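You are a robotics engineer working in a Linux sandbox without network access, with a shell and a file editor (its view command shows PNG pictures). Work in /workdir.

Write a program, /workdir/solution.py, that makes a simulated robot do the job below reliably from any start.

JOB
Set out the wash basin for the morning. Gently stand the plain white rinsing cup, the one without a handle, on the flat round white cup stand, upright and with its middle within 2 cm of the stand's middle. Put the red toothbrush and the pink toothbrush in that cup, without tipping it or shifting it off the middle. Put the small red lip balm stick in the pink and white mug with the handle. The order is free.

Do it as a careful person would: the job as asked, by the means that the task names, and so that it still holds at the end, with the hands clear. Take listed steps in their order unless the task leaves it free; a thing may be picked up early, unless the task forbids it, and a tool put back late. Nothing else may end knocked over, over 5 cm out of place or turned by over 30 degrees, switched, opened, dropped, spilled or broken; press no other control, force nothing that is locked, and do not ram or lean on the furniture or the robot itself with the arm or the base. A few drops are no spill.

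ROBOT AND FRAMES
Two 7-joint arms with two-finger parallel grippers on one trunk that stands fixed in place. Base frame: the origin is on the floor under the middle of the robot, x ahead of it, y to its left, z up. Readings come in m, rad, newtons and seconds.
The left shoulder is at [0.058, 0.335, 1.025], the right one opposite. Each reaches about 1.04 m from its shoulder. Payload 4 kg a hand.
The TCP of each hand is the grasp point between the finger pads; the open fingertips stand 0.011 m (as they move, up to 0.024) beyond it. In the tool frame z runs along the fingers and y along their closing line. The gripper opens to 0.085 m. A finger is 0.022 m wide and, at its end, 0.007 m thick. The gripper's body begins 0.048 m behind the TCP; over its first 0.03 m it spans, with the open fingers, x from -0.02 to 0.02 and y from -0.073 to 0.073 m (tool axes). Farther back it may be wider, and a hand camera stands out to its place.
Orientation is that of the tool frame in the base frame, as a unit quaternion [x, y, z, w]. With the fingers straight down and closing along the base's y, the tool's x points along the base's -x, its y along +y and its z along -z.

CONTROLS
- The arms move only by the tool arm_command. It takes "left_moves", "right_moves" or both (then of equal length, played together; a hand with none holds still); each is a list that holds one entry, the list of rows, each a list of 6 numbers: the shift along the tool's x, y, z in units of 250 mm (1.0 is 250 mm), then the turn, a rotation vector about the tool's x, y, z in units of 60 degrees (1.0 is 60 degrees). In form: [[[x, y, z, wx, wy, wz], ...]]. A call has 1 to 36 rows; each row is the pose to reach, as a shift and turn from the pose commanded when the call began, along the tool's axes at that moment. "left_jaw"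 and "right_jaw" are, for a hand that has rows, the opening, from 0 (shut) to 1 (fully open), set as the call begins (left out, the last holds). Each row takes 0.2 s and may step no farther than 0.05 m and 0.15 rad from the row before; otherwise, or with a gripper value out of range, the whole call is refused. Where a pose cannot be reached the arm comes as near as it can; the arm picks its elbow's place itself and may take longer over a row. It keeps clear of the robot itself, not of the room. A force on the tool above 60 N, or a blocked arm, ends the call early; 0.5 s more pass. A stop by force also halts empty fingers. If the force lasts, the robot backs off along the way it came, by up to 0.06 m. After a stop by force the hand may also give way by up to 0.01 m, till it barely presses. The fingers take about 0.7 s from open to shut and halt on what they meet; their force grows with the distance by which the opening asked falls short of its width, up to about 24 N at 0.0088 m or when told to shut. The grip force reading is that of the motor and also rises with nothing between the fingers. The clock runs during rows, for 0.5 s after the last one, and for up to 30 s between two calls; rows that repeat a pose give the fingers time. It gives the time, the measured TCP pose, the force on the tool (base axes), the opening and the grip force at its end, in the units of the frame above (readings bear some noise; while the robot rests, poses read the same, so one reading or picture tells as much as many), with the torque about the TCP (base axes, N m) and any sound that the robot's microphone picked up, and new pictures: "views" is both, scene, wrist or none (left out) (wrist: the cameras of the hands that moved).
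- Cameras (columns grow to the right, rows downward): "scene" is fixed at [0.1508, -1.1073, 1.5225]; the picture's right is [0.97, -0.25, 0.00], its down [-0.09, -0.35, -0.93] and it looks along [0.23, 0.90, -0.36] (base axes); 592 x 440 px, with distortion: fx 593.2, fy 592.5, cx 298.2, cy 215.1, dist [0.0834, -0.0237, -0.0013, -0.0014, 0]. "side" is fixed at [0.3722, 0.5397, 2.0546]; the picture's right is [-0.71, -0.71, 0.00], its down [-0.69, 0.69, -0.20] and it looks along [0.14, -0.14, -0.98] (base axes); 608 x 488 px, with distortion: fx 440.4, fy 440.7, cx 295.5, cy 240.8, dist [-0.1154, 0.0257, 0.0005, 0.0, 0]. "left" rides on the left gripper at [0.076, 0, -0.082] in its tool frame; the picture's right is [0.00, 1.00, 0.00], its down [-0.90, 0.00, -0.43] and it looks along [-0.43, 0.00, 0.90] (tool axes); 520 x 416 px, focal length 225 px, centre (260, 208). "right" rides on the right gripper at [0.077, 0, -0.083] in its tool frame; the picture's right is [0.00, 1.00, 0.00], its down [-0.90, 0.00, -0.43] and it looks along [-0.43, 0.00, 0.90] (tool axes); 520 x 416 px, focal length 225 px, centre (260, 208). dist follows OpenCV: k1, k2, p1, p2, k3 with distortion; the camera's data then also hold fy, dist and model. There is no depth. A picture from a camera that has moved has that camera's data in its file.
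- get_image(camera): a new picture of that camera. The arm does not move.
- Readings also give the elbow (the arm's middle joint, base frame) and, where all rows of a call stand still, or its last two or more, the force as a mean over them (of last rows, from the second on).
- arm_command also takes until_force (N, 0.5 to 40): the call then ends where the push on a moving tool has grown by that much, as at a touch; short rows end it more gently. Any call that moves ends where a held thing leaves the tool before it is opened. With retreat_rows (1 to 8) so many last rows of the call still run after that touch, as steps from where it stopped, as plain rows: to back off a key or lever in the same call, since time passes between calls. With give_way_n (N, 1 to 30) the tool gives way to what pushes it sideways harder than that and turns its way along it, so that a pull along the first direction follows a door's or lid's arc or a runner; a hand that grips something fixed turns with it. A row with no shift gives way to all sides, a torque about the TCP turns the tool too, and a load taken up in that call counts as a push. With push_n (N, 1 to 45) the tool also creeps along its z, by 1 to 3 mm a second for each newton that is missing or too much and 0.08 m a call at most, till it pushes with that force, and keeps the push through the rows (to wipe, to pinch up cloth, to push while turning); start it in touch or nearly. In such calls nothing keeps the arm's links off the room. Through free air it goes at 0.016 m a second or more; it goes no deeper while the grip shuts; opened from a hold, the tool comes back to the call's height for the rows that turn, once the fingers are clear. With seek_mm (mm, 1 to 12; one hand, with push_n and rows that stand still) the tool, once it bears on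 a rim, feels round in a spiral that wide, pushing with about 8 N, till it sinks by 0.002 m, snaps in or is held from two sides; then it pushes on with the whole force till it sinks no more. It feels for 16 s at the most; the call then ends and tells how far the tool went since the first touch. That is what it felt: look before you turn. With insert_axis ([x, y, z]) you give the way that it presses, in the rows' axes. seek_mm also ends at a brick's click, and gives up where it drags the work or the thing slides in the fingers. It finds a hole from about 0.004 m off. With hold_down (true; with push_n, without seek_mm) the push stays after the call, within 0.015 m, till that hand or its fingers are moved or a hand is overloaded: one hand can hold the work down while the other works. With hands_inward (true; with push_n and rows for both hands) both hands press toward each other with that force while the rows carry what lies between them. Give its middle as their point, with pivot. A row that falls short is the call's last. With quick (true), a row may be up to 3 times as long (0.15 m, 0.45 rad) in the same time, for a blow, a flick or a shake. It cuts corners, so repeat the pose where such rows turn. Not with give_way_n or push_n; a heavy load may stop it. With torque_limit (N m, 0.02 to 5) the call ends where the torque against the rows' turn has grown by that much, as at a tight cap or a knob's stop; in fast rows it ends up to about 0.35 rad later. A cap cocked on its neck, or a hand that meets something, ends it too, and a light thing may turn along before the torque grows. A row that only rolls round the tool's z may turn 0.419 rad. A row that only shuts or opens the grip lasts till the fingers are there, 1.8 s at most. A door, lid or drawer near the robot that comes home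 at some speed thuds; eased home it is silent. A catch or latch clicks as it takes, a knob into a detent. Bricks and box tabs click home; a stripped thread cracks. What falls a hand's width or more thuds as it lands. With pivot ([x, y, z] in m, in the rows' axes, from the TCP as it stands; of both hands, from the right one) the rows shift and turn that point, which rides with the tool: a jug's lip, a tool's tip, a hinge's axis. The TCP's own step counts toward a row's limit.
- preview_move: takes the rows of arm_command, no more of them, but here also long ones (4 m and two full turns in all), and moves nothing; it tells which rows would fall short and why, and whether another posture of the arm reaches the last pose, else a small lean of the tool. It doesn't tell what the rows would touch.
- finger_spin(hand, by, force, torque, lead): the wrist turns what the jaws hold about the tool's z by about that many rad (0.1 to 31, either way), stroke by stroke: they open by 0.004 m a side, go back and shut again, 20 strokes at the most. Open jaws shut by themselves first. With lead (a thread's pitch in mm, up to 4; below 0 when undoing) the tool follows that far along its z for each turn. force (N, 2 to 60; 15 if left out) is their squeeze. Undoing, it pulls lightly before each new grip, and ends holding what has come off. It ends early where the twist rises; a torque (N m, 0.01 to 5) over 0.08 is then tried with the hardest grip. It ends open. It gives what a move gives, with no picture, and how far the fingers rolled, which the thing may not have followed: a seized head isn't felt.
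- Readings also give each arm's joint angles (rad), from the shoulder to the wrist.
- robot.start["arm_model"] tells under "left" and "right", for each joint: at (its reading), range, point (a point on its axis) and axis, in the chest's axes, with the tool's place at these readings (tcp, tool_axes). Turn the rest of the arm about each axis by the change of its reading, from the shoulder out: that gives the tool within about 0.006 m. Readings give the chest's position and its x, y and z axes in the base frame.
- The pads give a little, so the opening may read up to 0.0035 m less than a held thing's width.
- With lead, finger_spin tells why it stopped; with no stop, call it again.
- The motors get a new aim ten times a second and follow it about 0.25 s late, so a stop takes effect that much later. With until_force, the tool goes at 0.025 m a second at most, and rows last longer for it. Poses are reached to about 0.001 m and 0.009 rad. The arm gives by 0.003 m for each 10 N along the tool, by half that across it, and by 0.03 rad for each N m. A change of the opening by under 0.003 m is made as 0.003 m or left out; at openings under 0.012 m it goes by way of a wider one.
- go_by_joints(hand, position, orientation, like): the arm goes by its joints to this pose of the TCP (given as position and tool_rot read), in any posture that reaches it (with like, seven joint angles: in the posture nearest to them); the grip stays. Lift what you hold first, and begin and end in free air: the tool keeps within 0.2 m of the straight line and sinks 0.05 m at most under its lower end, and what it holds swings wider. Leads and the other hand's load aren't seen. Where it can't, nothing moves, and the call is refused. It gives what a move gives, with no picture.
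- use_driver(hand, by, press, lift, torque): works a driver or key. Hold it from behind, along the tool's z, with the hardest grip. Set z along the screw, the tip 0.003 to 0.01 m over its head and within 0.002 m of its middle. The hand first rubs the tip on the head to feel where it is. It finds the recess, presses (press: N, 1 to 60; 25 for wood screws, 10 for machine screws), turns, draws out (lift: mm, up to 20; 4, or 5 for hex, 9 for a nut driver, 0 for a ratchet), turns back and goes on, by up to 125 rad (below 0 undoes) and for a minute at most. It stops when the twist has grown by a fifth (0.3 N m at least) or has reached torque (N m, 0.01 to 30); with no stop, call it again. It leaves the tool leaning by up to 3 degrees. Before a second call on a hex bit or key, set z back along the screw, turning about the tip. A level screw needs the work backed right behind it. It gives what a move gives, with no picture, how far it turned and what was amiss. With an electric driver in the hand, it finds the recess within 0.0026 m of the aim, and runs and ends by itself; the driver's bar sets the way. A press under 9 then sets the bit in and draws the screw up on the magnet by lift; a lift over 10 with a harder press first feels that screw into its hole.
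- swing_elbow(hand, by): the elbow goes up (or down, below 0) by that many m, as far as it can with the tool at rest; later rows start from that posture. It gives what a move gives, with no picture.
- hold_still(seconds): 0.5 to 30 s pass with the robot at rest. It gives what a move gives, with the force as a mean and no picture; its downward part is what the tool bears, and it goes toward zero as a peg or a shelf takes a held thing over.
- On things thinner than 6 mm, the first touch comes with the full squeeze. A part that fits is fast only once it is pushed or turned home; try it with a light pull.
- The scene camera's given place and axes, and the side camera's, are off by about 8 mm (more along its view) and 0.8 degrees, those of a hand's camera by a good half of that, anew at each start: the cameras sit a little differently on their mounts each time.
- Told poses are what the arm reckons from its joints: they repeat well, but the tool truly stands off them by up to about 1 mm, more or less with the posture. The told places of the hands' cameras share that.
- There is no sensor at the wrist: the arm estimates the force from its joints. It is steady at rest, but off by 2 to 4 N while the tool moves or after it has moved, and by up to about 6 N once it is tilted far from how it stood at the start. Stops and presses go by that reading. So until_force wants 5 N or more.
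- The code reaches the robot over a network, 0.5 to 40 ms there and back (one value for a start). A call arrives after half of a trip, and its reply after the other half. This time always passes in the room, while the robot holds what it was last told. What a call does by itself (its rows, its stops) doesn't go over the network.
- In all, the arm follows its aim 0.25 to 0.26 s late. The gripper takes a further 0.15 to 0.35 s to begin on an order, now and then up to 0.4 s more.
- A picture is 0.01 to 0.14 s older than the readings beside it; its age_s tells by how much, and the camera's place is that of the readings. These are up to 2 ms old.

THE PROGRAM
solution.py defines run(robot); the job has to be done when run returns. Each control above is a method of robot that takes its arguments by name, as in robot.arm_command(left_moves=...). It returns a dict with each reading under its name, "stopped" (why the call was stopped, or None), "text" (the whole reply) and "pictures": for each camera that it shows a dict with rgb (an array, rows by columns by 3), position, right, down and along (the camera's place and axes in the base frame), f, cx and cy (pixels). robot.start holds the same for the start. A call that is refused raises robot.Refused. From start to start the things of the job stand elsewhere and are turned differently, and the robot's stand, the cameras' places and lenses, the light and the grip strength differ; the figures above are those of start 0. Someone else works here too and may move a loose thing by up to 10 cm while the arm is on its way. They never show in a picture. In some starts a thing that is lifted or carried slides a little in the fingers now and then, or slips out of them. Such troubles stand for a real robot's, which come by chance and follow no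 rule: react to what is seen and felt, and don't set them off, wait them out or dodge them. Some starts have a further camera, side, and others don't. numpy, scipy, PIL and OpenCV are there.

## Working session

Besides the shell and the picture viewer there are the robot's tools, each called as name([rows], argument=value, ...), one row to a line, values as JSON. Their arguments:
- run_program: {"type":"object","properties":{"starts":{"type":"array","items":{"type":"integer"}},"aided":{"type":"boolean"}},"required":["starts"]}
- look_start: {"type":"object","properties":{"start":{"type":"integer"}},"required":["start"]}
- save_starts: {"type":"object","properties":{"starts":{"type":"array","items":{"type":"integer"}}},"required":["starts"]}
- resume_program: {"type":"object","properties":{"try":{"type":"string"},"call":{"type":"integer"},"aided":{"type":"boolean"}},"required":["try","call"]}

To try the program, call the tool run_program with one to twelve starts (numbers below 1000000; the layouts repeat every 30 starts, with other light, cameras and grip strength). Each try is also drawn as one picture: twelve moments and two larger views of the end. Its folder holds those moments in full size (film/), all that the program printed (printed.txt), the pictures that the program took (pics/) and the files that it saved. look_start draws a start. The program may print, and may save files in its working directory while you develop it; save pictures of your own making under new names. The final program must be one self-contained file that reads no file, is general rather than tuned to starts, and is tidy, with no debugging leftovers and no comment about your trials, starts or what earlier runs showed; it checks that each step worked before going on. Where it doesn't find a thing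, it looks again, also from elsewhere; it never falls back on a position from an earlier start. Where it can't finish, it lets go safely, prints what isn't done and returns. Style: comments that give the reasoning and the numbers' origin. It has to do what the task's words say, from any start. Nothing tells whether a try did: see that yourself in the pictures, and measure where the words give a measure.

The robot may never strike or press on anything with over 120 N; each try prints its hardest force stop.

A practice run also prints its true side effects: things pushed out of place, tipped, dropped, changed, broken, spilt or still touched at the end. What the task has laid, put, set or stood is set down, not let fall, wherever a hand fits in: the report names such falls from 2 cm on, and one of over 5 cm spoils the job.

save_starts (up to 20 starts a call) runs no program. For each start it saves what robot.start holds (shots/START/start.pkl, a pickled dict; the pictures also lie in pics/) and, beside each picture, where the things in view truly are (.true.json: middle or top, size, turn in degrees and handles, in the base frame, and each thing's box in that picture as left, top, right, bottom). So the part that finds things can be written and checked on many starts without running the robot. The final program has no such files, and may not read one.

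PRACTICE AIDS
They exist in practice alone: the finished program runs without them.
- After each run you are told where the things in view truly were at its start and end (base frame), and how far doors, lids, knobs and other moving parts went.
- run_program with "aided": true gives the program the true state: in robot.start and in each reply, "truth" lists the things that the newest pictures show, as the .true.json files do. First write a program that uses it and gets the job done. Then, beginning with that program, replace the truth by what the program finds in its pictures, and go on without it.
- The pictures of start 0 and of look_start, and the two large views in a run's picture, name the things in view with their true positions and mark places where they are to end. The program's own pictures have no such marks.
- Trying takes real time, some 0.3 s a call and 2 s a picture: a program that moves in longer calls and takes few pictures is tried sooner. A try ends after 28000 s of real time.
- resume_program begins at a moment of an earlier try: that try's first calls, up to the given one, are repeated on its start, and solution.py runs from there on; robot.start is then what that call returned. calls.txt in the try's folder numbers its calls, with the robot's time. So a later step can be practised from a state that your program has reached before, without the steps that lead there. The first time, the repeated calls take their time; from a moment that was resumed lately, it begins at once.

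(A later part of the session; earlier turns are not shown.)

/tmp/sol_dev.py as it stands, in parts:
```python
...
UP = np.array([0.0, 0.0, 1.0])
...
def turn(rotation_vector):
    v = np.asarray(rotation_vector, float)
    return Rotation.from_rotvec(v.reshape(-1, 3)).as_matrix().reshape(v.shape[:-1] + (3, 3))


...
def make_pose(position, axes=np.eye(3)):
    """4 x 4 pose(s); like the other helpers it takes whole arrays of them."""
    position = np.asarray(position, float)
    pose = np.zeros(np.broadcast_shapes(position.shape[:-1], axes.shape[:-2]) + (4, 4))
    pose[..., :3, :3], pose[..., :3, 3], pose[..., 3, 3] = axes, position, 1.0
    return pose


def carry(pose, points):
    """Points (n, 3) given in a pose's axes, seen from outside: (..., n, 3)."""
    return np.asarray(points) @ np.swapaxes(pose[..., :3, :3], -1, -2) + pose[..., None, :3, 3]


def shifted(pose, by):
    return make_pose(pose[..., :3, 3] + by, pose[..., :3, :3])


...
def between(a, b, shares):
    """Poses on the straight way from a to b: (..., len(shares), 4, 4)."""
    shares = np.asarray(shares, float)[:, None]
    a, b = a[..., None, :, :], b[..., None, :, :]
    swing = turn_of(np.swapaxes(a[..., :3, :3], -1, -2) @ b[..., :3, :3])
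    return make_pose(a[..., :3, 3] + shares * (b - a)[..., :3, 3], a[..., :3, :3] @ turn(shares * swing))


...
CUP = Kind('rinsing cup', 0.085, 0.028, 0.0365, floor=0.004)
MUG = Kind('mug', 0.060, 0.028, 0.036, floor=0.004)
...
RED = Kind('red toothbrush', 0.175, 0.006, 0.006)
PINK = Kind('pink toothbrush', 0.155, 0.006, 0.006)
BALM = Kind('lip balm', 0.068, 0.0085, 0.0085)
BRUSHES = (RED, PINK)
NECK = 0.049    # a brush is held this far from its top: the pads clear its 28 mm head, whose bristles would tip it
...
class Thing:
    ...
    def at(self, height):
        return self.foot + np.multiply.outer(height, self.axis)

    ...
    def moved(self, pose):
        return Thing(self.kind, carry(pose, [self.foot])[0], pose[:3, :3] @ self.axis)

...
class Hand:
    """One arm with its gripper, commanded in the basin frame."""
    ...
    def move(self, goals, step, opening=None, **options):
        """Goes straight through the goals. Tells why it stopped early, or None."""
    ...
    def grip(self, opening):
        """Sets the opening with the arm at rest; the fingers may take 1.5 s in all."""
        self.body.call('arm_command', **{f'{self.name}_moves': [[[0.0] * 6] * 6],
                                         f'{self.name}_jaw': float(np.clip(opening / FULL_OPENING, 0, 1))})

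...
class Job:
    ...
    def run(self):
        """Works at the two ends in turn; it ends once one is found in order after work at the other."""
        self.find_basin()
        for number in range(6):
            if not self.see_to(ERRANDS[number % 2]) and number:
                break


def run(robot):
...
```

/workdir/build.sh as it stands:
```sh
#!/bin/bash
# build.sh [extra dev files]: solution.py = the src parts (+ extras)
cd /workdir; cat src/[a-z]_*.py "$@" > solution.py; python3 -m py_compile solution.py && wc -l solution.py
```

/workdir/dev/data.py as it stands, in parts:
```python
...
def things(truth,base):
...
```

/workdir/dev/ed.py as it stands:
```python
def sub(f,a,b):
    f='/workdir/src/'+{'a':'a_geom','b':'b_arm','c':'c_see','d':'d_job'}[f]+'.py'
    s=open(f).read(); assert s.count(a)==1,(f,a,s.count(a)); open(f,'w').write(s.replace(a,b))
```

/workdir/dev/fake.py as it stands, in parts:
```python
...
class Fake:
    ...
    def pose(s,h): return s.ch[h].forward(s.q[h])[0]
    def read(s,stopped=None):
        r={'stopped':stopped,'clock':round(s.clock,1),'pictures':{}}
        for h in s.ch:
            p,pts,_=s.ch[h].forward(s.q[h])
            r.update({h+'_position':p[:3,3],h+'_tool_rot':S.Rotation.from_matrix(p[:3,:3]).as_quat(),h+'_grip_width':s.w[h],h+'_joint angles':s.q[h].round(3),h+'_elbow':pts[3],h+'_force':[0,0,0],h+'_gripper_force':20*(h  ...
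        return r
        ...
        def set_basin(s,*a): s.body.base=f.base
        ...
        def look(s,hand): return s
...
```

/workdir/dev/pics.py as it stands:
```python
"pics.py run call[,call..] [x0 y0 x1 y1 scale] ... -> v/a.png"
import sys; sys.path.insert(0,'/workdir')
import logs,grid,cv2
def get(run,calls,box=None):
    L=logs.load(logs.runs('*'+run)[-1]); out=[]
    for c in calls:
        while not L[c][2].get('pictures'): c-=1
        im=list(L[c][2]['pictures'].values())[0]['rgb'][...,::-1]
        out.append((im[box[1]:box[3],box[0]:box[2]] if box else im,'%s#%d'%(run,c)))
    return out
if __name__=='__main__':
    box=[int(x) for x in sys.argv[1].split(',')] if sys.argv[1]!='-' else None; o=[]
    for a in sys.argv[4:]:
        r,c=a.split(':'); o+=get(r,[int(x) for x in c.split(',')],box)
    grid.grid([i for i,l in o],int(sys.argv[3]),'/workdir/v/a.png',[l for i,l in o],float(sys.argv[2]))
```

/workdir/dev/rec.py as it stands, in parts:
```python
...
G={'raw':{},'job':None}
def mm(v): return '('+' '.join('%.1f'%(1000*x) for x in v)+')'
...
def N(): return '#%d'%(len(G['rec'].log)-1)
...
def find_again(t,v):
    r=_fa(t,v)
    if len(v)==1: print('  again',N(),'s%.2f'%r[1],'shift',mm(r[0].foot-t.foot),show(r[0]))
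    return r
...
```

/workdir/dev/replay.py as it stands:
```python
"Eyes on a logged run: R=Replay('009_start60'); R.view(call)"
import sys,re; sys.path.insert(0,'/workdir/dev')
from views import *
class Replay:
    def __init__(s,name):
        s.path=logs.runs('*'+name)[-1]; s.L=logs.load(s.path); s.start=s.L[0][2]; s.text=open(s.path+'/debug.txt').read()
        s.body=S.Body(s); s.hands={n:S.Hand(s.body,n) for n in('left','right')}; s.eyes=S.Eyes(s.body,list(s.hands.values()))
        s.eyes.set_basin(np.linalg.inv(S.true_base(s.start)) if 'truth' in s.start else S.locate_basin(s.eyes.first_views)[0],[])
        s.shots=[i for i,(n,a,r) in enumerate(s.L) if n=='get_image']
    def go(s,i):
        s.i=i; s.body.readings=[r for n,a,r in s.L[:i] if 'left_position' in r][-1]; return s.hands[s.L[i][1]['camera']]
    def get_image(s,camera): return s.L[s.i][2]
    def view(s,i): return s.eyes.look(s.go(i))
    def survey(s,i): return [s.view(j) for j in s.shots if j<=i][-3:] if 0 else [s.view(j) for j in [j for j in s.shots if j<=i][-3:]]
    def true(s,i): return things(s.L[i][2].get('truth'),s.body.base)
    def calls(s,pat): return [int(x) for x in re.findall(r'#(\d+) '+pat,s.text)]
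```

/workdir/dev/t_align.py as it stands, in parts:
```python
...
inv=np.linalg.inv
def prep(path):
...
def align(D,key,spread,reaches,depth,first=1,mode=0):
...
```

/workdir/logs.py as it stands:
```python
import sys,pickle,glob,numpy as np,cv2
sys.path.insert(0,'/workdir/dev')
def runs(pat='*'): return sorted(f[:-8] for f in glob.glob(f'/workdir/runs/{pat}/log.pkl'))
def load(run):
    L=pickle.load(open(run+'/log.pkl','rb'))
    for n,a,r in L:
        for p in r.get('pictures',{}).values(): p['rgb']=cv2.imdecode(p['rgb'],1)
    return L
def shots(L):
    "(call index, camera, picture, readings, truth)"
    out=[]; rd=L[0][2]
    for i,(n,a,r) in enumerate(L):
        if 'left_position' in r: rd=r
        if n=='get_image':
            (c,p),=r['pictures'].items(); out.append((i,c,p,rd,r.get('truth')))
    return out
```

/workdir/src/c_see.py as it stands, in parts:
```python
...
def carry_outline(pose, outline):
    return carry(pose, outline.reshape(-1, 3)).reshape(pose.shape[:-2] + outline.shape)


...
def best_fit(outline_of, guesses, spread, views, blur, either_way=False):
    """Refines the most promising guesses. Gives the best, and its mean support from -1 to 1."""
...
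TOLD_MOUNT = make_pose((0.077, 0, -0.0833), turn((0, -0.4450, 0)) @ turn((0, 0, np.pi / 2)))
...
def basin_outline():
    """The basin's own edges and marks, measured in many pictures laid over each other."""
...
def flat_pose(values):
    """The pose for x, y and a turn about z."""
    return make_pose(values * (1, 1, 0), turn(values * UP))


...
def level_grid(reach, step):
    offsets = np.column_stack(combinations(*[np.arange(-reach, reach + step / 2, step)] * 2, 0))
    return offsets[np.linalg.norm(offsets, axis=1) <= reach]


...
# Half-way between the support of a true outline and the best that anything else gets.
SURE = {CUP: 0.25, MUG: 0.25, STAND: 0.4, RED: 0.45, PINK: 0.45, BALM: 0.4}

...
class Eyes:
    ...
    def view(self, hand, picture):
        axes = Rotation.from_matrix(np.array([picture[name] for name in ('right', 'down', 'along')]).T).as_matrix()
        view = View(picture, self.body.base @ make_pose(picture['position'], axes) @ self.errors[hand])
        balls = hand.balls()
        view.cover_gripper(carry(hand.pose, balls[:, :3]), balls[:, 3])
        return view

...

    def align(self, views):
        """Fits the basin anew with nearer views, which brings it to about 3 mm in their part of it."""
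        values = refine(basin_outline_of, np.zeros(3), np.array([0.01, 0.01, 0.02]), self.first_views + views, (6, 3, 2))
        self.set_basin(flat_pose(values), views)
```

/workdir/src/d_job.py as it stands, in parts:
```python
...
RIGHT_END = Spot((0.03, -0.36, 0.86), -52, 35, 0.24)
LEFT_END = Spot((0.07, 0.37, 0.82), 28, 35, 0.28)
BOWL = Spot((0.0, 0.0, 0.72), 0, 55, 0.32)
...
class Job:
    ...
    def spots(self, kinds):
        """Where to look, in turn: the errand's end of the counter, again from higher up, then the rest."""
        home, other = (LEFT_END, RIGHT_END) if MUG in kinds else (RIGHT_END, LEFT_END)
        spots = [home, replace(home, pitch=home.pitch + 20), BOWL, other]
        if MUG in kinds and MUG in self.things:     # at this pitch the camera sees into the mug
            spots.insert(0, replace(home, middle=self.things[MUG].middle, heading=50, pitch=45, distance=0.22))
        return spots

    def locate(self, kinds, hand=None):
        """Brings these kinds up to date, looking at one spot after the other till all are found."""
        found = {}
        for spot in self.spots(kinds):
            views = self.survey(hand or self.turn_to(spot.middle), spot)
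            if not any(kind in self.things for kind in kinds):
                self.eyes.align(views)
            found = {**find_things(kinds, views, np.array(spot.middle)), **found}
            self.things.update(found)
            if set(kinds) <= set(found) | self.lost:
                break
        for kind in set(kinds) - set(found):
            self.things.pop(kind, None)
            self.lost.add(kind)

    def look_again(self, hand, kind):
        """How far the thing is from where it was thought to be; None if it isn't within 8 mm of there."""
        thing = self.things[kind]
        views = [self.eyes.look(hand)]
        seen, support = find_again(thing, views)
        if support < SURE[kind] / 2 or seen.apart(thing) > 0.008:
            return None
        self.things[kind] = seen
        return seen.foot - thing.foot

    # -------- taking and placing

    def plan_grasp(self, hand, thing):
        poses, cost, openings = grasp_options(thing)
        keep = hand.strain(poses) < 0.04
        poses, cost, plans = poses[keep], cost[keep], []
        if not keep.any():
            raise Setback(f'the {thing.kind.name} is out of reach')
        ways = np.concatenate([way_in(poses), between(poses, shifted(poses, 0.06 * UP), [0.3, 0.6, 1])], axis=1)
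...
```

```bash
cd /workdir && cat > /tmp/t.py <<'E'
import sys; sys.path.insert(0,'/workdir/dev')
from t_align import *
for keep in (0,1):
  A=[]
  for path in sorted(glob.glob('/workdir/runs/009*')+glob.glob('/workdir/runs/010*')):
    D=prep(path); row=[]
    for key in 'RL':
        if keep and key=='L': D['first']=D['first']+D['R']; D['R']=[]
        align(D,key,(0.008,0.008,0.002),None,-0.02,5,1)
        row+=[np.linalg.norm((S.carry(D['base']@inv(D['true']),[p])[0]-p)[:2]) for p in((0.08,-0.36,0.85),(0.08,0.4,0.85))]
    A.append(row)
  print(keep,'rms',(1000*np.sqrt(np.mean(np.square(A),0))).round(1),'max',(1000*np.max(A,0)).round(1))
E
python3 /tmp/t.py
```

```text
0 rms [2.1 3.  4.4 1.8] max [ 4.1  5.1 11.8  4.3]
1 rms [2.1 3.  1.8 2.4] max [4.1 5.1 5.2 4.6]
```

```bash
cd /workdir && cat > /tmp/e2.py <<'E'
import sys; sys.path.insert(0,'dev')
from ed import sub
old=open('src/c_see.py').read()
sub('c',old[old.index('    def align(self, views):'):],'''    def align(self, views):
        """Fits the basin anew with nearer views added, which brings it to 5 mm.

        A small turn of the camera about the fingers hardly shows in mount_error, so it is fitted along.
        """
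        tcp = np.linalg.inv(TOLD_MOUNT)[:3, 3]

        def outline_of(values, view):
            turned = view.pose @ make_pose(tcp, turn(values[..., 3:])) @ make_pose(-tcp)
            return carry_outline(view.pose @ np.linalg.inv(turned) @ flat_pose(values[..., :3]), basin_outline())
        guesses, spread = np.pad(level_grid(0.024, 0.004), ((0, 0), (0, 3))), np.array([0.01, 0.01, 0.02, 0.008, 0.008, 0.002])
        self.set_basin(flat_pose(best_fit(outline_of, guesses, spread, self.first_views + views, 3)[0][:3]), views)
''')
sub('c',"RED: 0.45, PINK: 0.45,","RED: 0.5, PINK: 0.36,")
sub('d','''            if not any(kind in self.things for kind in kinds):
''','''            if not self.things:
''')
sub('d','''        """Where to look, in turn: the errand's end of the counter, again from higher up, then the rest."""
        home, other = (LEFT_END, RIGHT_END) if MUG in kinds else (RIGHT_END, LEFT_END)
        spots = [home, replace(home, pitch=home.pitch + 20), BOWL, other]
''','''        """Where to look, in turn: the errand's end of the counter, again from higher up, then the bowl."""
        home = LEFT_END if MUG in kinds else RIGHT_END
        spots = [home, replace(home, pitch=home.pitch + 20), BOWL]
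''')
old=open('src/d_job.py').read()
sub('d',old[old.index('    def look_again(self'):old.index('    # -------- taking and placing')],'''    def look_again(self, hand, kind):
        """How far the thing is from where it was thought to be; None if it isn't within 8 mm of there."""
        thing = self.things[kind]
        seen, support = find_again(thing, [self.eyes.look(hand)])
        shift = seen.foot - thing.foot
        if kind in BRUSHES:     # one view places a thin line well only sideways
            shift = hand.pose[:3, 1] * (shift @ hand.pose[:3, 1])
        if support < SURE[kind] / 2 or np.linalg.norm(shift) > 0.008:
            return None
        self.things[kind] = thing.moved(make_pose(shift))
        return shift

''')
E
python3 /tmp/e2.py && ./build.sh dev/rec.py && python3 dev/fake.py 0 3 10
```

```text
1469 solution.py
3 clock 156 room 0.16 gap 0.008 cpu 5 joints 11 laden 0 []
10 clock 159 room 0.22 gap 0.007 cpu 8 joints 7 laden 0 []
```

```bash
cd /workdir && python3 - <<'E'
import sys; sys.path.insert(0,'dev')
from ed import sub
sub('d','''        if kind in BRUSHES:     # one view places a thin line well only sideways
            shift = hand.pose[:3, 1] * (shift @ hand.pose[:3, 1])
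        if support < SURE[kind] / 2 or np.linalg.norm(shift) > 0.008:
            return None
''','''        if support < SURE[kind] / 2 or np.linalg.norm(shift) > 0.011:
            return None
        if kind in BRUSHES:     # one view places a thin line well only sideways
            shift = hand.pose[:3, 1] * (shift @ hand.pose[:3, 1])
''')
sub('d',"None if it isn't within 8 mm of there","None if it isn't within 11 mm of there")
E
cat > dev/drop.py <<'E'

# practice only: lets a carried thing fall once, to exercise the recovery
DROP={}
_travel=Hand.travel
def _dropping(hand,goal,shapes,onward):
    if 'rng' not in DROP:
        DROP['rng']=r=np.random.default_rng(int(abs(G['rec'].start['left_position'][0])*1e4))
        DROP['todo']=PLAN(r)
    r=DROP['rng']
    if hand.load and hand.load.kind in DROP['todo']:
        what=DROP['todo'].pop(hand.load.kind); share=r.uniform(0.1,0.9)
        if what=='drop':
            print('DROP',hand.load.kind.name,'at %.2f'%share,N())
            hand.move(between(hand.pose,goal,[share]),Hand.LADEN); hand.grip(min(hand.opening+0.02,0.085)); hand.move([shifted(hand.pose,0.03*UP*(hand.load.kind is CUP))],Hand.LADEN); hand.grip(0)
            return 'it left the hand'
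        a=np.radians(r.choice([-1,1])*r.uniform(6,15)); p=hand.load.at(hand.load.kind.length-NECK); print('SKEW',hand.load.kind.name,round(np.degrees(a)))
        hand.load=hand.load.moved(make_pose(p,turn((0,a,0)))@make_pose(-p))
    return _travel(hand,goal,shapes,onward)
Hand.travel=_dropping
def PLAN(r):
    a,b=(RED,PINK) if r.random()<0.5 else (PINK,RED)
    return {CUP:'drop',a:'drop',b:'skew',BALM:'drop'}
E
./build.sh dev/rec.py dev/drop.py
```

```text
1491 solution.py
```

run_program(starts=[120,121,122,123,130,134], aided=true)

```text
start 120: the program ran to its end; ended at 381 s after 220 calls; force stops 0; side effects: none; picture: runs/011_start120/film.png
truly, at the start (base frame, m): rinsing cup middle [0.837, 0.186, 0.833], turned 52.0 degrees; cup stand middle [0.779, 0.102, 0.796], turned -45.0 degrees; toothbrush middle [0.902, 0.23, 0.885], turned 55.0 degrees; toothbrush middle [0.896, 0.323, 0.875], turned -45.0 degrees; lip balm stick middle [0.393, 0.86, 0.824], turned -59.0 degrees; gargling mug middle [0.366, 0.699, 0.82], turned 92.0 degrees; mirror heater switch middle [0.583, 0.764, 1.179], turned to -10.0 degrees (shut -10.0, open 10.0); mirror light switch middle [0.583, 0.764, 1.214], turned to -10.0 degrees (shut -10.0, open 10.0); baby oil bottle middle [0.545, 0.868, 1.19], turned -46.0 degrees; baby oil flip cap middle [0.544, 0.868, 1.256], turned to -0.0 degrees (shut 0.0, open 150.0); skin milk bottle middle [0.507, 0.913, 1.188], turned -48.0 degrees; sun milk bottle middle [0.55, 0.859, 1.375], turned -49.0 degrees; left mirror door middle [0.471, 0.851, 1.429], turned to 12.6 degrees (shut 0.0, open 100.0); soap bar middle [0.543, 0.755, 0.802], turned -25.0 degrees; hand towel middle [0.809, 0.002, 1.028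], its own corners [[0.826, 0.061, 0.791], [0.757, -0.043, 0.771], [0.763, -0.05, 0.836], [0.862, 0.037, 0.842]], 5% lying open
truly, at the end (base frame, m): rinsing cup middle [0.784, 0.099, 0.845], turned 53.0 degrees; cup stand middle [0.779, 0.102, 0.796], turned -45.0 degrees; toothbrush middle [0.811, 0.098, 0.882], turned 89.0 degrees; toothbrush middle [0.785, 0.121, 0.883], turned -6.0 degrees; lip balm stick middle [0.361, 0.691, 0.825], turned 22.0 degrees; gargling mug middle [0.363, 0.701, 0.82], turned 94.0 degrees; hand towel middle [0.809, 0.002, 1.028], its own corners [[0.826, 0.061, 0.791], [0.757, -0.043, 0.771], [0.763, -0.05, 0.836], [0.861, 0.037, 0.842]], 5% lying open; toothbrush middle [0.918, 0.302, 0.875], turned 16.0 degrees; white toothbrush stand middle [0.899, 0.232, 0.812], turned -35.0 degrees; clear toothbrush stand middle [0.907, 0.316, 0.82], turned -44.0 degrees; toothpaste tube middle [0.95, 0.217, 0.867], turned -55.0 degrees; toothbrush middle [1.018, 0.244, 0.885], turned -5.0 degrees; basin tap middle [0.959, 0.429, 0.917], turned to -0.0 degrees (shut 0.0, open 28.0); tall toothbrush stand middle [1.018, 0.247, 0.825], turned -45.0 degrees; scalp brush middle [1.072, 0.344, 0.968], turned -45.0 degrees; drain knob middle [0.769, 0.627, 0.878], slid to -0.0 (shut 0.0, open 0.024)
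truly, parts that move: mirror heater switch turns from -10 (shut) to 10 (open) degrees: -10 at the start, -10 to -10 on the way, -10 at the end; mirror light switch turns from -10 (shut) to 10 (open) degrees: -10 at the start, -10 to -10 on the way, -10 at the end; baby oil flip cap turns from 0 (shut) to 150 (open) degrees: -0 at the start, -0 to -0 on the way, -0 at the end; left mirror door turns from 0 (shut) to 100 (open) degrees: 12.6 at the start, 12.6 to 12.6 on the way, 12.6 at the end; drain knob slides from 0 (shut) to 24 (open) mm: -0 at the start, -0 to -0 on the way, -0 at the end; pop-up plug slides from 0 (shut) to 12 (open) mm: 12 at the start, 12 to 12 on the way, 12 at the end; basin tap turns from 0 (shut) to 28 (open) degrees: -0 at the start, -0 to -0 on the way, -0 at the end; right vanity door turns from 0 (shut) to 86 (open) degrees: 0 at the start, 0 to 0 on the way, 0 at the end
0 busy None
** #12 MOVED red toothbrush (-116.0 -14.0 0.0) yaw 60.0 tilt 0 busy None
** #12 MOVED red toothbrush (116.0 14.0 0.0) yaw -60.0 tilt 0 busy None
** #14 MOVED red toothbrush (-116.0 -14.0 0.0) yaw 60.0 tilt 0 busy None
** #14 MOVED red toothbrush (116.0 14.0 0.0) yaw -60.0 tilt 0 busy None
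** #16 MOVED red toothbrush (-116.0 -14.0 0.0) yaw 60.0 tilt 0 busy None
DROP rinsing cup at 0.24 #22
Setback with the rinsing cup: the rinsing cup is not in the hand
** #37 MOVED rinsing cup (28.0 12.0 0.0) yaw 0.0 tilt 0 busy None
Setback with the rinsing cup: the rinsing cup is no longer where it was
DROP red toothbrush at 0.20 #73
Setback with the red toothbrush: the red toothbrush is not in the hand
Setback with the pink toothbrush: the pink toothbrush is no longer where it was
SKEW pink toothbrush -7
DROP lip balm at 0.65 #165
Setback with the lip balm: the lip balm is not in the hand
real s 999 cpu s 51

start 121: the program ran to its end; ended at 426 s after 238 calls; force stops 0; side effects: none; picture: runs/011_start121/film.png
truly, at the start (base frame, m): rinsing cup middle [0.919, 0.134, 0.833], turned -45.0 degrees; cup stand middle [0.779, 0.102, 0.796], turned -45.0 degrees; toothbrush middle [0.902, 0.23, 0.885], turned 55.0 degrees; toothbrush middle [0.896, 0.323, 0.875], turned -45.0 degrees; lip balm stick middle [0.516, 0.846, 0.824], turned -46.0 degrees; gargling mug middle [0.385, 0.824, 0.82], turned 159.0 degrees; mirror heater switch middle [0.583, 0.764, 1.179], turned to -10.0 degrees (shut -10.0, open 10.0); mirror light switch middle [0.583, 0.764, 1.214], turned to -10.0 degrees (shut -10.0, open 10.0); baby oil bottle middle [0.545, 0.868, 1.19], turned -46.0 degrees; baby oil flip cap middle [0.544, 0.868, 1.256], turned to -0.0 degrees (shut 0.0, open 150.0); rolled hand towel middle [0.616, -0.728, 0.875], turned -41.0 degrees
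truly, at the end (base frame, m): rinsing cup middle [0.784, 0.096, 0.845], turned -36.0 degrees; cup stand middle [0.779, 0.102, 0.796], turned -45.0 degrees; toothbrush middle [0.862, 0.194, 0.795], turned -129.0 degrees; toothbrush middle [0.8, 0.084, 0.875], turned -17.0 degrees; lip balm stick middle [0.396, 0.82, 0.828], turned -21.0 degrees; gargling mug middle [0.385, 0.824, 0.82], turned 159.0 degrees; hand towel middle [0.808, 0.002, 1.028], its own corners [[0.826, 0.061, 0.791], [0.757, -0.043, 0.771], [0.762, -0.05, 0.837], [0.86, 0.037, 0.841]], 5% lying open; toothbrush middle [0.918, 0.303, 0.875], turned 15.0 degrees; white toothbrush stand middle [0.899, 0.232, 0.812], turned -35.0 degrees; toothpaste tube middle [0.95, 0.217, 0.867], turned -55.0 degrees; clear toothbrush stand middle [0.907, 0.316, 0.82], turned -45.0 degrees; toothbrush middle [1.018, 0.244, 0.885], turned -5.0 degrees; basin tap middle [0.959, 0.429, 0.917], turned to -0.0 degrees (shut 0.0, open 28.0); tall toothbrush stand middle [1.018, 0.247, 0.825], turned -45.0 degrees; scalp brush middle [1.072, 0.344, 0.968], turned -45.0 degrees; drain knob middle [0.769, 0.627, 0.878], slid to -0.0 (shut 0.0, open 0.024)
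truly, parts that move: mirror heater switch turns from -10 (shut) to 10 (open) degrees: -10 at the start, -10 to -10 on the way, -10 at the end; mirror light switch turns from -10 (shut) to 10 (open) degrees: -10 at the start, -10 to -10 on the way, -10 at the end; baby oil flip cap turns from 0 (shut) to 150 (open) degrees: -0 at the start, -0 to -0 on the way, -0 at the end; drain knob slides from 0 (shut) to 24 (open) mm: -0 at the start, -0 to -0 on the way, -0 at the end; pop-up plug slides from 0 (shut) to 12 (open) mm: 12 at the start, 12 to 12 on the way, 12 at the end; basin tap turns from 0 (shut) to 28 (open) degrees: -0 at the start, -0 to -0 on the way, -0 at the end; right vanity door turns from 0 (shut) to 86 (open) degrees: 0 at the start, 0 to 0 on the way, 0 at the end; washer power button slides from 0 (shut) to 3 (open) mm: -0 at the start, -0 to -0 on the way, -0 at the end
DROP rinsing cup at 0.30 #18
Setback with the rinsing cup: the rinsing cup is not in the hand
DROP red toothbrush at 0.16 #60
Setback with the red toothbrush: the red toothbrush is not in the hand
Setback with the red toothbrush: no room to take the red toothbrush
Setback with the red toothbrush: no room to take the red toothbrush
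Setback with the red toothbrush: the red toothbrush is not in the hand
Setback with the red toothbrush: the red toothbrush is not in the hand
Setback with the red toothbrush: the red toothbrush is not in the hand
SKEW pink toothbrush 12
DROP lip balm at 0.35 #191
Setback with the lip balm: the lip balm is not in the hand
Not done: the red toothbrush is not in the rinsing cup.
real s 1103 cpu s 53

start 122: the program ran to its end; ended at 509 s after 272 calls; force stops 0; side effects: none; picture: runs/011_start122/film.png
truly, at the start (base frame, m): rinsing cup middle [0.99, 0.135, 0.833], turned -45.0 degrees; cup stand middle [0.838, 0.138, 0.796], turned 35.0 degrees; toothbrush middle [0.973, 0.23, 0.885], turned 55.0 degrees; toothbrush middle [0.966, 0.323, 0.875], turned -45.0 degrees; lip balm stick middle [0.456, 0.795, 0.824], turned 79.0 degrees; gargling mug middle [0.359, 0.599, 0.82], turned -143.0 degrees
truly, at the end (base frame, m): rinsing cup middle [0.846, 0.143, 0.845], turned -66.0 degrees; cup stand middle [0.838, 0.138, 0.796], turned 35.0 degrees; toothbrush middle [0.873, 0.142, 0.882], turned 80.0 degrees; toothbrush middle [0.991, 0.333, 0.847], turned 137.0 degrees; lip balm stick middle [0.361, 0.611, 0.827], turned -33.0 degrees; gargling mug middle [0.358, 0.599, 0.82], turned -142.0 degrees; hand towel middle [0.879, 0.002, 1.028], its own corners [[0.896, 0.062, 0.791], [0.828, -0.043, 0.771], [0.834, -0.049, 0.836], [0.933, 0.038, 0.842]], 5% lying open; toothbrush middle [0.989, 0.303, 0.875], turned 15.0 degrees; white toothbrush stand middle [0.97, 0.232, 0.812], turned -35.0 degrees; toothpaste tube middle [1.02, 0.217, 0.867], turned -55.0 degrees; clear toothbrush stand middle [0.978, 0.316, 0.82], turned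 -45.0 degrees; toothbrush middle [1.089, 0.244, 0.885], turned -5.0 degrees; basin tap middle [1.03, 0.429, 0.917], turned to -0.0 degrees (shut 0.0, open 28.0); tall toothbrush stand middle [1.089, 0.248, 0.825], turned -45.0 degrees; scalp brush middle [1.142, 0.344, 0.968], turned -45.0 degrees; drain knob middle [0.839, 0.628, 0.878], slid to -0.0 (shut 0.0, open 0.024)
truly, parts that move: basin tap turns from 0 (shut) to 28 (open) degrees: -0 at the start, -0 to -0 on the way, -0 at the end; drain knob slides from 0 (shut) to 24 (open) mm: -0 at the start, -0 to -0 on the way, -0 at the end; pop-up plug slides from 0 (shut) to 12 (open) mm: 12 at the start, 12 to 12 on the way, 12 at the end; right vanity door turns from 0 (shut) to 86 (open) degrees: 0 at the start, 0 to 0 on the way, 0 at the end; mirror heater switch turns from -10 (shut) to 10 (open) degrees: -10 at the start, -10 to -10 on the way, -10 at the end; mirror light switch turns from -10 (shut) to 10 (open) degrees: -10 at the start, -10 to -10 on the way, -10 at the end; washer power button slides from 0 (shut) to 3 (open) mm: -0 at the start, -0 to -0 on the way, -0 at the end; washer start button slides from 0 (shut) to 3 (open) mm: -0 at the start, -0 to -0 on the way, -0 at the end
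** #20 MOVED rinsing cup (-59.0 11.0 0.0) yaw 2.0 tilt 0 busy None
Setback with the rinsing cup: the rinsing cup is no longer where it was
DROP rinsing cup at 0.82 #35
Setback with the rinsing cup: the rinsing cup is not in the hand
SKEW red toothbrush -13
DROP pink toothbrush at 0.19 #101
Setback with the pink toothbrush: the pink toothbrush is not in the hand
Setback with the pink toothbrush: the pink toothbrush is no longer where it was
Setback with the pink toothbrush: no room to take the pink toothbrush
Setback with the pink toothbrush: no room to take the pink toothbrush
Setback with the pink toothbrush: the pink toothbrush is no longer where it was
Setback with the pink toothbrush: no room to take the pink toothbrush
DROP lip balm at 0.19 #209
Setback with the lip balm: the lip balm is not in the hand
Not done: the pink toothbrush is not in the rinsing cup.
real s 1325 cpu s 60

start 123: the program ran to its end; ended at 519 s after 317 calls; force stops 0; side effects: cup white tipped; picture: runs/011_start123/film.png
truly, at the start (base frame, m): rinsing cup middle [0.908, 0.124, 0.833], turned -132.0 degrees; cup stand middle [0.765, 0.137, 0.796], turned 53.0 degrees; toothbrush middle [0.902, 0.23, 0.885], turned 55.0 degrees; toothbrush middle [0.896, 0.323, 0.875], turned -45.0 degrees; lip balm stick middle [0.452, 0.779, 0.824], turned -105.0 degrees; gargling mug middle [0.324, 0.632, 0.82], turned -33.0 degrees; mirror heater switch middle [0.583, 0.764, 1.179], turned to -10.0 degrees (shut -10.0, open 10.0); mirror light switch middle [0.583, 0.764, 1.214], turned to -10.0 degrees (shut -10.0, open 10.0); rolled hand towel middle [0.616, -0.728, 0.875], turned -41.0 degrees
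truly, at the end (base frame, m): rinsing cup middle [0.845, 0.088, 0.822], turned -76.0 degrees; cup stand middle [0.765, 0.137, 0.796], turned 53.0 degrees; toothbrush middle [0.96, 0.154, 0.795], turned -67.0 degrees; toothbrush middle [0.884, 0.103, 0.798], turned -170.0 degrees; lip balm stick middle [0.347, 0.672, 0.824], turned -74.0 degrees; gargling mug middle [0.324, 0.632, 0.82], turned -33.0 degrees; hand towel middle [0.809, 0.002, 1.028], its own corners [[0.826, 0.061, 0.791], [0.757, -0.043, 0.771], [0.763, -0.05, 0.837], [0.861, 0.037, 0.842]], 5% lying open; toothbrush middle [0.918, 0.303, 0.875], turned 15.0 degrees; white toothbrush stand middle [0.899, 0.232, 0.812], turned -35.0 degrees; toothpaste tube middle [0.95, 0.217, 0.867], turned -55.0 degrees; clear toothbrush stand middle [0.907, 0.316, 0.82], turned -45.0 degrees; toothbrush middle [1.018, 0.244, 0.885], turned -5.0 degrees; basin tap middle [0.959, 0.429, 0.917], turned to -0.0 degrees (shut 0.0, open 28.0); tall toothbrush stand middle [1.018, 0.247, 0.825], turned -45.0 degrees; scalp brush middle [1.072, 0.344, 0.968], turned -45.0 degrees; drain knob middle [0.769, 0.627, 0.878], slid to -0.0 (shut 0.0, open 0.024)
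truly, parts that move: mirror heater switch turns from -10 (shut) to 10 (open) degrees: -10 at the start, -10 to -10 on the way, -10 at the end; mirror light switch turns from -10 (shut) to 10 (open) degrees: -10 at the start, -10 to -10 on the way, -10 at the end; basin tap turns from 0 (shut) to 28 (open) degrees: -0 at the start, -0 to -0 on the way, -0 at the end; drain knob slides from 0 (shut) to 24 (open) mm: -0 at the start, -0 to -0 on the way, -0 at the end; pop-up plug slides from 0 (shut) to 12 (open) mm: 12 at the start, 12 to 12 on the way, 12 at the end; right vanity door turns from 0 (shut) to 86 (open) degrees: 0 at the start, 0 to 0 on the way, 0 at the end; washer power button slides from 0 (shut) to 3 (open) mm: -0 at the start, -0 to -0 on the way, -0 at the end; left mirror door turns from 0 (shut) to 100 (open) degrees: 12.6 at the start, 12.6 to 12.6 on the way, 12.6 at the end
ush is out of reach
Setback with the red toothbrush: the red toothbrush is out of reach
Setback with the red toothbrush: the red toothbrush is out of reach
Setback with the red toothbrush: the red toothbrush is out of reach
SKEW pink toothbrush 9
** #188 MOVED rinsing cup (41.0 6.0 -16.0) yaw 41.0 tilt 85 busy pink toothbrush
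DROP lip balm at 0.77 #223
Setback with the lip balm: the lip balm is not in the hand
Setback with the lip balm: no room to take the lip balm
Setback with the lip balm: no room to take the lip balm
Setback with the lip balm: no room to take the lip balm
Setback with the lip balm: no room to take the lip balm
Setback with the lip balm: no room to take the lip balm
Not done: the rinsing cup is not on the cup stand.
Not done: the red toothbrush is not in the rinsing cup.
Not done: the pink toothbrush is not in the rinsing cup.
Not done: the lip balm is not in the mug.
real s 1765 cpu s 103

start 130: the program ran to its end; ended at 382 s after 228 calls; force stops 0; side effects: none; picture: runs/011_start130/film.png
truly, at the start (base frame, m): rinsing cup middle [0.695, -0.605, 0.833], turned -90.0 degrees; cup stand middle [0.603, -0.505, 0.796], turned 179.0 degrees; toothbrush middle [0.75, -0.526, 0.885], turned 10.0 degrees; toothbrush middle [0.811, -0.455, 0.875], turned -90.0 degrees; lip balm stick middle [0.853, 0.2, 0.824], turned 140.0 degrees; gargling mug middle [0.749, 0.263, 0.82], turned 7.0 degrees; hand towel middle [0.523, -0.621, 1.028], its own corners [[0.577, -0.591, 0.791], [0.455, -0.616, 0.771], [0.455, -0.625, 0.836], [0.586, -0.633, 0.842]], 5% lying open; mirror heater switch middle [0.903, 0.078, 1.179], turned to -10.0 degrees (shut -10.0, open 10.0); mirror light switch middle [0.903, 0.078, 1.214], turned to -10.0 degrees (shut -10.0, open 10.0); soap bar middle [0.868, 0.1, 0.802], turned -70.0 degrees; drain knob middle [0.937, -0.15, 0.878], slid to -0.0 (shut 0.0, open 0.024)
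truly, at the end (base frame, m): rinsing cup middle [0.593, -0.504, 0.845], turned -87.0 degrees; cup stand middle [0.603, -0.505, 0.796], turned 180.0 degrees; toothbrush middle [0.61, -0.526, 0.882], turned 36.0 degrees; toothbrush middle [0.663, -0.557, 0.801], turned 26.0 degrees; lip balm stick middle [0.742, 0.262, 0.826], turned 112.0 degrees; gargling mug middle [0.747, 0.263, 0.82], turned 7.0 degrees; washer power button middle [0.324, 0.442, 0.98], slid to -0.0 (shut 0.0, open 0.003); tissue box middle [0.501, 0.532, 1.038], turned -76.0 degrees; flat tray middle [0.502, 0.537, 1.043], turned -76.0 degrees; hand towel middle [0.523, -0.621, 1.028], its own corners [[0.577, -0.591, 0.791], [0.455, -0.616, 0.771], [0.455, -0.625, 0.836], [0.586, -0.633, 0.842]], 5% lying open; washer start button middle [0.324, 0.502, 0.98], slid to -0.0 (shut 0.0, open 0.003); washer course button middle [0.34, 0.557, 0.993], slid to -0.0 (shut 0.0, open 0.003); toothbrush middle [0.813, -0.485, 0.875], turned -30.0 degrees; white toothbrush stand middle [0.75, -0.522, 0.812], turned -80.0 degrees; washer dry button middle [0.311, 0.557, 0.968], slid to -0.0 (shut 0.0, open 0.003); toothpaste tube middle [0.775, -0.568, 0.867], turned -100.0 degrees
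truly, parts that move: mirror heater switch turns from -10 (shut) to 10 (open) degrees: -10 at the start, -10 to -10 on the way, -10 at the end; mirror light switch turns from -10 (shut) to 10 (open) degrees: -10 at the start, -10 to -10 on the way, -10 at the end; drain knob slides from 0 (shut) to 24 (open) mm: -0 at the start, -0 to -0 on the way, -0 at the end; washer power button slides from 0 (shut) to 3 (open) mm: -0 at the start, -0 to -0 on the way, -0 at the end; washer start button slides from 0 (shut) to 3 (open) mm: -0 at the start, -0 to -0 on the way, -0 at the end; washer course button slides from 0 (shut) to 3 (open) mm: -0 at the start, -0 to -0 on the way, -0 at the end; washer dry button slides from 0 (shut) to 3 (open) mm: -0 at the start, -0 to -0 on the way, -0 at the end; basin tap turns from 0 (shut) to 28 (open) degrees: -0 at the start, -0 to -0 on the way, -0 at the end
DROP rinsing cup at 0.30 #19
Setback with the rinsing cup: the rinsing cup is not in the hand
SKEW red toothbrush -10
DROP pink toothbrush at 0.71 #85
!! call 87 heard thud
Setback with the pink toothbrush: the pink toothbrush is not in the hand
Setback with the pink toothbrush: the pink toothbrush is out of reach
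Setback with the pink toothbrush: the pink toothbrush is out of reach
Setback with the pink toothbrush: the pink toothbrush is out of reach
Setback with the pink toothbrush: the pink toothbrush is out of reach
Setback with the pink toothbrush: the pink toothbrush is out of reach
DROP lip balm at 0.44 #149
Setback with the lip balm: the lip balm is not in the hand
Setback with the lip balm: the lip balm is no longer where it was
Setback with the lip balm: the lip balm is no longer where it was
Not done: the pink toothbrush is not in the rinsing cup.
real s 1057 cpu s 56

start 134: the program ran to its end; ended at 489 s after 264 calls; force stops 0; side effects: none; picture: runs/011_start134/film.png
truly, at the start (base frame, m): rinsing cup middle [0.919, 0.205, 0.833], turned -45.0 degrees; cup stand middle [0.768, 0.197, 0.796], turned 55.0 degrees; toothbrush middle [0.902, 0.301, 0.885], turned 55.0 degrees; toothbrush middle [0.896, 0.393, 0.875], turned -45.0 degrees; lip balm stick middle [0.408, 0.91, 0.824], turned -93.0 degrees; gargling mug middle [0.309, 0.841, 0.82], turned 9.0 degrees; rolled hand towel middle [0.616, -0.657, 0.875], turned -41.0 degrees; hot towel cabinet door middle [0.801, -0.616, 0.993], turned to 0.0 degrees (shut 0.0, open 100.0); rolled hand towel middle [0.661, -0.697, 0.875], turned -41.0 degrees; bamboo tray middle [0.661, -0.697, 0.859], turned -41.0 degrees; rolled hand towel middle [0.706, -0.736, 0.875], turned -41.0 degrees; hot towel cabinet middle [0.877, -0.537, 0.965], turned -45.0 degrees; mirror heater switch middle [0.583, 0.835, 1.179], turned to -10.0 degrees (shut -10.0, open 10.0); mirror light switch middle [0.583, 0.835, 1.214], turned to -10.0 degrees (shut -10.0, open 10.0)
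truly, at the end (base frame, m): rinsing cup middle [0.771, 0.202, 0.845], turned -35.0 degrees; cup stand middle [0.768, 0.197, 0.796], turned 55.0 degrees; toothbrush middle [0.798, 0.198, 0.882], turned 77.0 degrees; toothbrush middle [0.854, 0.305, 0.795], turned -41.0 degrees; lip balm stick middle [0.292, 0.841, 0.824], turned 22.0 degrees; gargling mug middle [0.304, 0.839, 0.82], turned 2.0 degrees; hand towel middle [0.809, 0.073, 1.028], its own corners [[0.826, 0.132, 0.791], [0.757, 0.028, 0.771], [0.763, 0.021, 0.836], [0.862, 0.108, 0.842]], 5% lying open; toothbrush middle [0.918, 0.374, 0.875], turned 15.0 degrees; white toothbrush stand middle [0.9, 0.303, 0.812], turned -35.0 degrees; rolled hand towel middle [0.616, -0.657, 0.875], turned -41.0 degrees; toothpaste tube middle [0.95, 0.288, 0.867], turned -55.0 degrees; clear toothbrush stand middle [0.907, 0.387, 0.82], turned -45.0 degrees; hot towel cabinet door middle [0.801, -0.616, 0.993], turned to 0.0 degrees (shut 0.0, open 100.0); rolled hand towel middle [0.661, -0.697, 0.875], turned -41.0 degrees; bamboo tray middle [0.661, -0.697, 0.859], turned -41.0 degrees; toothbrush middle [1.018, 0.315, 0.885], turned -5.0 degrees
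truly, parts that move: hot towel cabinet door turns from 0 (shut) to 100 (open) degrees: 0 at the start, 0 to 0 on the way, 0 at the end; mirror heater switch turns from -10 (shut) to 10 (open) degrees: -10 at the start, -10 to -10 on the way, -10 at the end; mirror light switch turns from -10 (shut) to 10 (open) degrees: -10 at the start, -10 to -10 on the way, -10 at the end; drain knob slides from 0 (shut) to 24 (open) mm: -0 at the start, -0 to -0 on the way, -0 at the end; pop-up plug slides from 0 (shut) to 12 (open) mm: 12 at the start, 12 to 12 on the way, 12 at the end; basin tap turns from 0 (shut) to 28 (open) degrees: -0 at the start, -0 to -0 on the way, -0 at the end; washer power button slides from 0 (shut) to 3 (open) mm: -0 at the start, -0 to -0 on the way, -0 at the end; washer start button slides from 0 (shut) to 3 (open) mm: -0 at the start, -0 to -0 on the way, -0 at the end
#17
Setback with the rinsing cup: the rinsing cup is not in the hand
SKEW red toothbrush -14
DROP pink toothbrush at 0.82 #83
!! call 85 heard thud
Setback with the pink toothbrush: the pink toothbrush is not in the hand
Setback with the pink toothbrush: no room to take the pink toothbrush
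Setback with the pink toothbrush: no room to take the pink toothbrush
Setback with the pink toothbrush: no room to take the pink toothbrush
Setback with the pink toothbrush: no room to take the pink toothbrush
Setback with the pink toothbrush: no room to take the pink toothbrush
DROP lip balm at 0.69 #158
Setback with the lip balm: the lip balm is not in the hand
Setback with the lip balm: the lip balm is no longer where it was
Setback with the lip balm: no room to take the lip balm
** #237 MOVED mug (2.0 -4.0 0.0) yaw -10.0 tilt 0 busy lip balm
Not done: the pink toothbrush is not in the rinsing cup.
real s 1233 cpu s 58
```

```bash
cd /workdir && cat > dev/log.sh <<'E'
# log.sh RUN [from-regex] : compact debug log
grep -v "MOVED red toothbrush (-\?116" /workdir/runs/*$1/debug.txt | sed 's/ toothbrush//g; s/rinsing //g; s/true tilt /T/; s/ err / e/; s/\.[0-9]\([ )]\)/\1/g' | awk -v p="${2:-.}" '$0~p{f=1} f' | grep -v "found.*\(stand\|mug\)" | grep -v "search cup stand" | cut -c1-120
E
bash dev/log.sh 011_start123 | grep -v "search cup\|found.* cup" | head -120
```

```text
  basin s0.61
  map off ['(-1 -1)', '(4 -1)']
    search red s0.87 red (78 -352 885) t0 e(-0 4 0) T0
    search pink s0.77 pink (146 -286 876) t2 e(4 0 1) T0
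  found #6 red (78 -352 885) t0 e(-1 4 0) T0
  found #6 pink (143 -286 876) t0 e(2 1 1) T0
  grasp cup left heading -75 pitch 45 opening 0.085 gap 0.0086
  again #8 s0.64 shift (-1 1 0) cup (6 -434 832) t0 e(-1 1 -0) T0
  again #10 s0.50 shift (1 -1 0) cup (7 -435 832) t0 e(-0 0 -0) T0
    #13 gripped cup (7 -435 832) t0 e(-0 0 -0) T1 w 0.0704
  place heading -70 pitch 45 lean to 147 gap 0.0465
DROP cup at 0.78 #14
Setback with the cup: the cup is not in the hand
    search red s0.87 red (78 -351 883) t1 e(-1 5 -1) T0
    search pink s0.77 pink (145 -286 876) t3 e(4 0 1) T0
  found #27 red (78 -353 883) t0 e(-0 3 -1) T0
  found #27 pink (143 -285 876) t0 e(1 1 1) T0
  grasp cup left heading -105 pitch 35 opening 0.085 gap 0.0225
  again #36 s0.17 shift (-6 -13 0) cup (-106 -407 832) t0 e(-12 -20 -6) T19
Setback with the cup: the cup is no longer where it was
    search red s0.87 red (78 -352 883) t1 e(-0 4 -1) T0
    search pink s0.78 pink (145 -286 877) t3 e(4 0 2) T0
  found #49 red (79 -353 883) t0 e(-0 3 -1) T0
  found #49 pink (143 -286 877) t0 e(2 1 2) T0
    search red s0.86 red (77 -351 877) t4 e(-1 5 -7) T0
    search pink s0.79 pink (146 -286 879) t4 e(4 1 4) T0
  found #55 red (80 -354 877) t0 e(1 2 -7) T0
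  found #55 pink (142 -285 879) t0 e(0 1 4) T0
  grasp cup left heading -105 pitch 35 opening 0.085 gap 0.0235
  again #60 s0.07 shift (0 3 -0) cup (-97 -393 832) t0 e(-3 -5 -6) T19
Setback with the cup: the cup is no longer where it was
    search red s0.87 red (78 -352 884) t0 e(-1 4 -0) T0
    search pink s0.79 pink (145 -286 877) t3 e(4 0 2) T0
  found #73 red (78 -352 884) t0 e(-0 4 -0) T0
  found #73 pink (143 -285 877) t0 e(1 1 2) T0
  grasp cup left heading -105 pitch 35 opening 0.085 gap 0.0227
  again #75 s0.14 shift (-6 -13 0) cup (-106 -408 832) t0 e(-12 -20 -6) T19
Setback with the cup: the cup is no longer where it was
    search red s0.87 red (76 -351 884) t1 e(-2 5 -0) T0
    search pink s0.71 pink (141 -285 887) t1 e(0 1 12) T0
  found #86 red (77 -352 884) t0 e(-1 4 -0) T0
  found #86 pink (141 -285 887) t0 e(0 2 12) T0
    search red s0.86 red (77 -351 878) t4 e(-2 5 -6) T0
    search pink s0.78 pink (145 -285 878) t3 e(3 1 3) T0
  found #92 red (80 -354 878) t0 e(0 2 -6) T0
  found #92 pink (141 -285 878) t0 e(0 1 3) T0
  grasp cup left heading -105 pitch 35 opening 0.085 gap 0.0160
  again #94 s0.09 shift (7 10 -0) cup (-96 -394 832) t0 e(-2 -7 -6) T19
Setback with the cup: the cup is no longer where it was
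    search red s0.87 red (78 -352 884) t1 e(-1 4 -0) T0
    search pink s0.75 pink (144 -286 876) t1 e(3 1 1) T0
  found #101 red (79 -353 884) t0 e(-0 3 -0) T0
  found #101 pink (143 -285 876) t0 e(1 1 1) T0
  grasp cup left heading -105 pitch 35 opening 0.085 gap 0.0224
  again #103 s0.13 shift (-6 -13 0) cup (-106 -408 832) t0 e(-12 -20 -6) T19
Setback with the cup: the cup is no longer where it was
    search red s0.87 red (78 -352 885) t0 e(-0 4 0) T0
    search pink s0.77 pink (145 -286 877) t2 e(4 0 2) T0
  found #110 red (78 -352 885) t0 e(-0 4 0) T0
  found #110 pink (143 -286 877) t0 e(1 1 2) T0
  grasp red left heading -50 pitch 28 opening 0.04 gap 0.0241
  again #112 s0.86 shift (0 -1 -0) red (78 -353 885) t0 e(-0 3 0) T0
  again #114 s0.85 shift (0 -0 -0) red (78 -353 885) t0 e(-0 3 0) T0
    #117 gripped red (78 -352 885) t0 e(-2 4 -0) T0 w 0.0136
  place heading -41 pitch 41 lean to 15 gap 0.0152
DROP red at 0.39 #118
   !! call 120 heard thud
Setback with the red: the red is not in the hand
    search red s0.83 red (66 -449 793) t88 e(1 3 -1) T90
    search pink s0.77 pink (145 -286 876) t2 e(4 0 1) T0
  found #132 red (66 -449 793) t88 e(1 3 -1) T90
  found #132 pink (143 -286 876) t0 e(1 1 1) T0
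    search red s0.80 red (65 -448 794) t84 e(-0 5 -0) T90
    search pink s0.79 pink (145 -286 877) t2 e(4 1 2) T0
  found #138 red (65 -448 794) t84 e(-0 5 -0) T90
  found #138 pink (142 -285 877) t0 e(1 1 2) T0
Setback with the red: no room to take the red
    search red s0.82 red (65 -450 791) t86 e(0 3 -3) T90
    search pink s0.78 pink (145 -286 878) t3 e(4 0 3) T0
  found #144 red (65 -450 791) t86 e(0 3 -3) T90
  found #144 pink (142 -285 877) t0 e(1 1 2) T0
Setback with the red: the red is out of reach
    search red s0.82 red (65 -450 791) t86 e(0 3 -3) T90
    search pink s0.79 pink (146 -287 877) t3 e(5 0 2) T0
  found #150 red (65 -450 791) t86 e(0 3 -3) T90
  found #150 pink (143 -286 877) t0 e(2 1 2) T0
Setback with the red: the red is out of reach
    search red s0.81 red (64 -450 791) t84 e(-1 3 -3) T90
    search pink s0.78 pink (145 -286 877) t3 e(3 0 2) T0
  found #156 red (64 -450 791) t84 e(-1 3 -3) T90
  found #156 pink (142 -285 877) t0 e(1 1 2) T0
Setback with the red: the red is out of reach
    search red s0.82 red (64 -451 789) t84 e(-0 2 -5) T90
    search pink s0.80 pink (147 -287 877) t4 e(5 -0 2) T0
  found #162 red (64 -451 789) t84 e(-0 2 -5) T90
  found #162 pink (143 -286 876) t0 e(2 1 1) T0
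Setback with the red: the red is out of reach
    search red s0.80 red (64 -450 791) t86 e(-0 3 -3) T90
    search pink s0.77 pink (145 -286 877) t2 e(4 0 2) T0
  found #168 red (64 -450 791) t86 e(-0 3 -3) T90
  found #168 pink (143 -286 876) t0 e(2 1 1) T0
  grasp pink left heading -55 pitch 20 opening 0.04 gap 0.0090
  again #170 s0.78 shift (1 -2 -0) pink (144 -288 876) t0 e(3 -0 1) T0
  again #172 s0.78 shift (1 -1 -0) pink (144 -288 876) t0 e(3 -0 1) T0
    #175 gripped pink (143 -285 876) t0 e(1 0 1) T0 w 0.0136
  place heading -47 pitch 35 lean to -0 gap 0.0065
SKEW pink 9
    #178 over pink (-81 -398 976) t7 e(6 -1 1) T10 w 0.0131
    hangs #178 (-13 11 1)
  place heading -36 pitch 37 lean to 0 gap 0.0066
    #180 over pink (-86 -394 976) t10 e(2 2 1) T9 w 0.0131
    hangs #180 (0 0 -0)
    rim #180 cup 1.00
   -- call 182 stopped in row 10 (left hand): the force on the tool changed by as much as was asked; the commanded pose 
    lowered to (1 -0 3) [-1.   0.   2.9]
    #183 down pink (-81 -396 874) t20 e(2 2 0) T19 w 0.0131
  ** #188 MOVED cup (41 6 -16) yaw 41 tilt 85 busy pink
    search red s0.78 red (43 -436 793) t92 e(-22 14 -1) T90
    search pink s0.63 pink (31 -463 786) t51 e(55 -30 -11) T91
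  found #192 red (43 -436 793) t92 e(-22 14 -1) T90
```

```bash
cd /workdir && cat > dev/ends.py <<'E'
import sys,re,subprocess
a=[]
for r in sys.argv[2:]:
    t=open('/workdir/runs/%s/debug.txt'%r).read(); c=re.findall(r'found #(\d+) '+sys.argv[1],t); a.append('%s:%s'%(r,c[-1]))
subprocess.run(['python3','/workdir/dev/pics.py','40,0,480,320','1.15','3']+a)
E
python3 dev/ends.py "cup stand" 011_start120 011_start121 011_start122 011_start123 011_start130 011_start134
```

```text
(no output)
```

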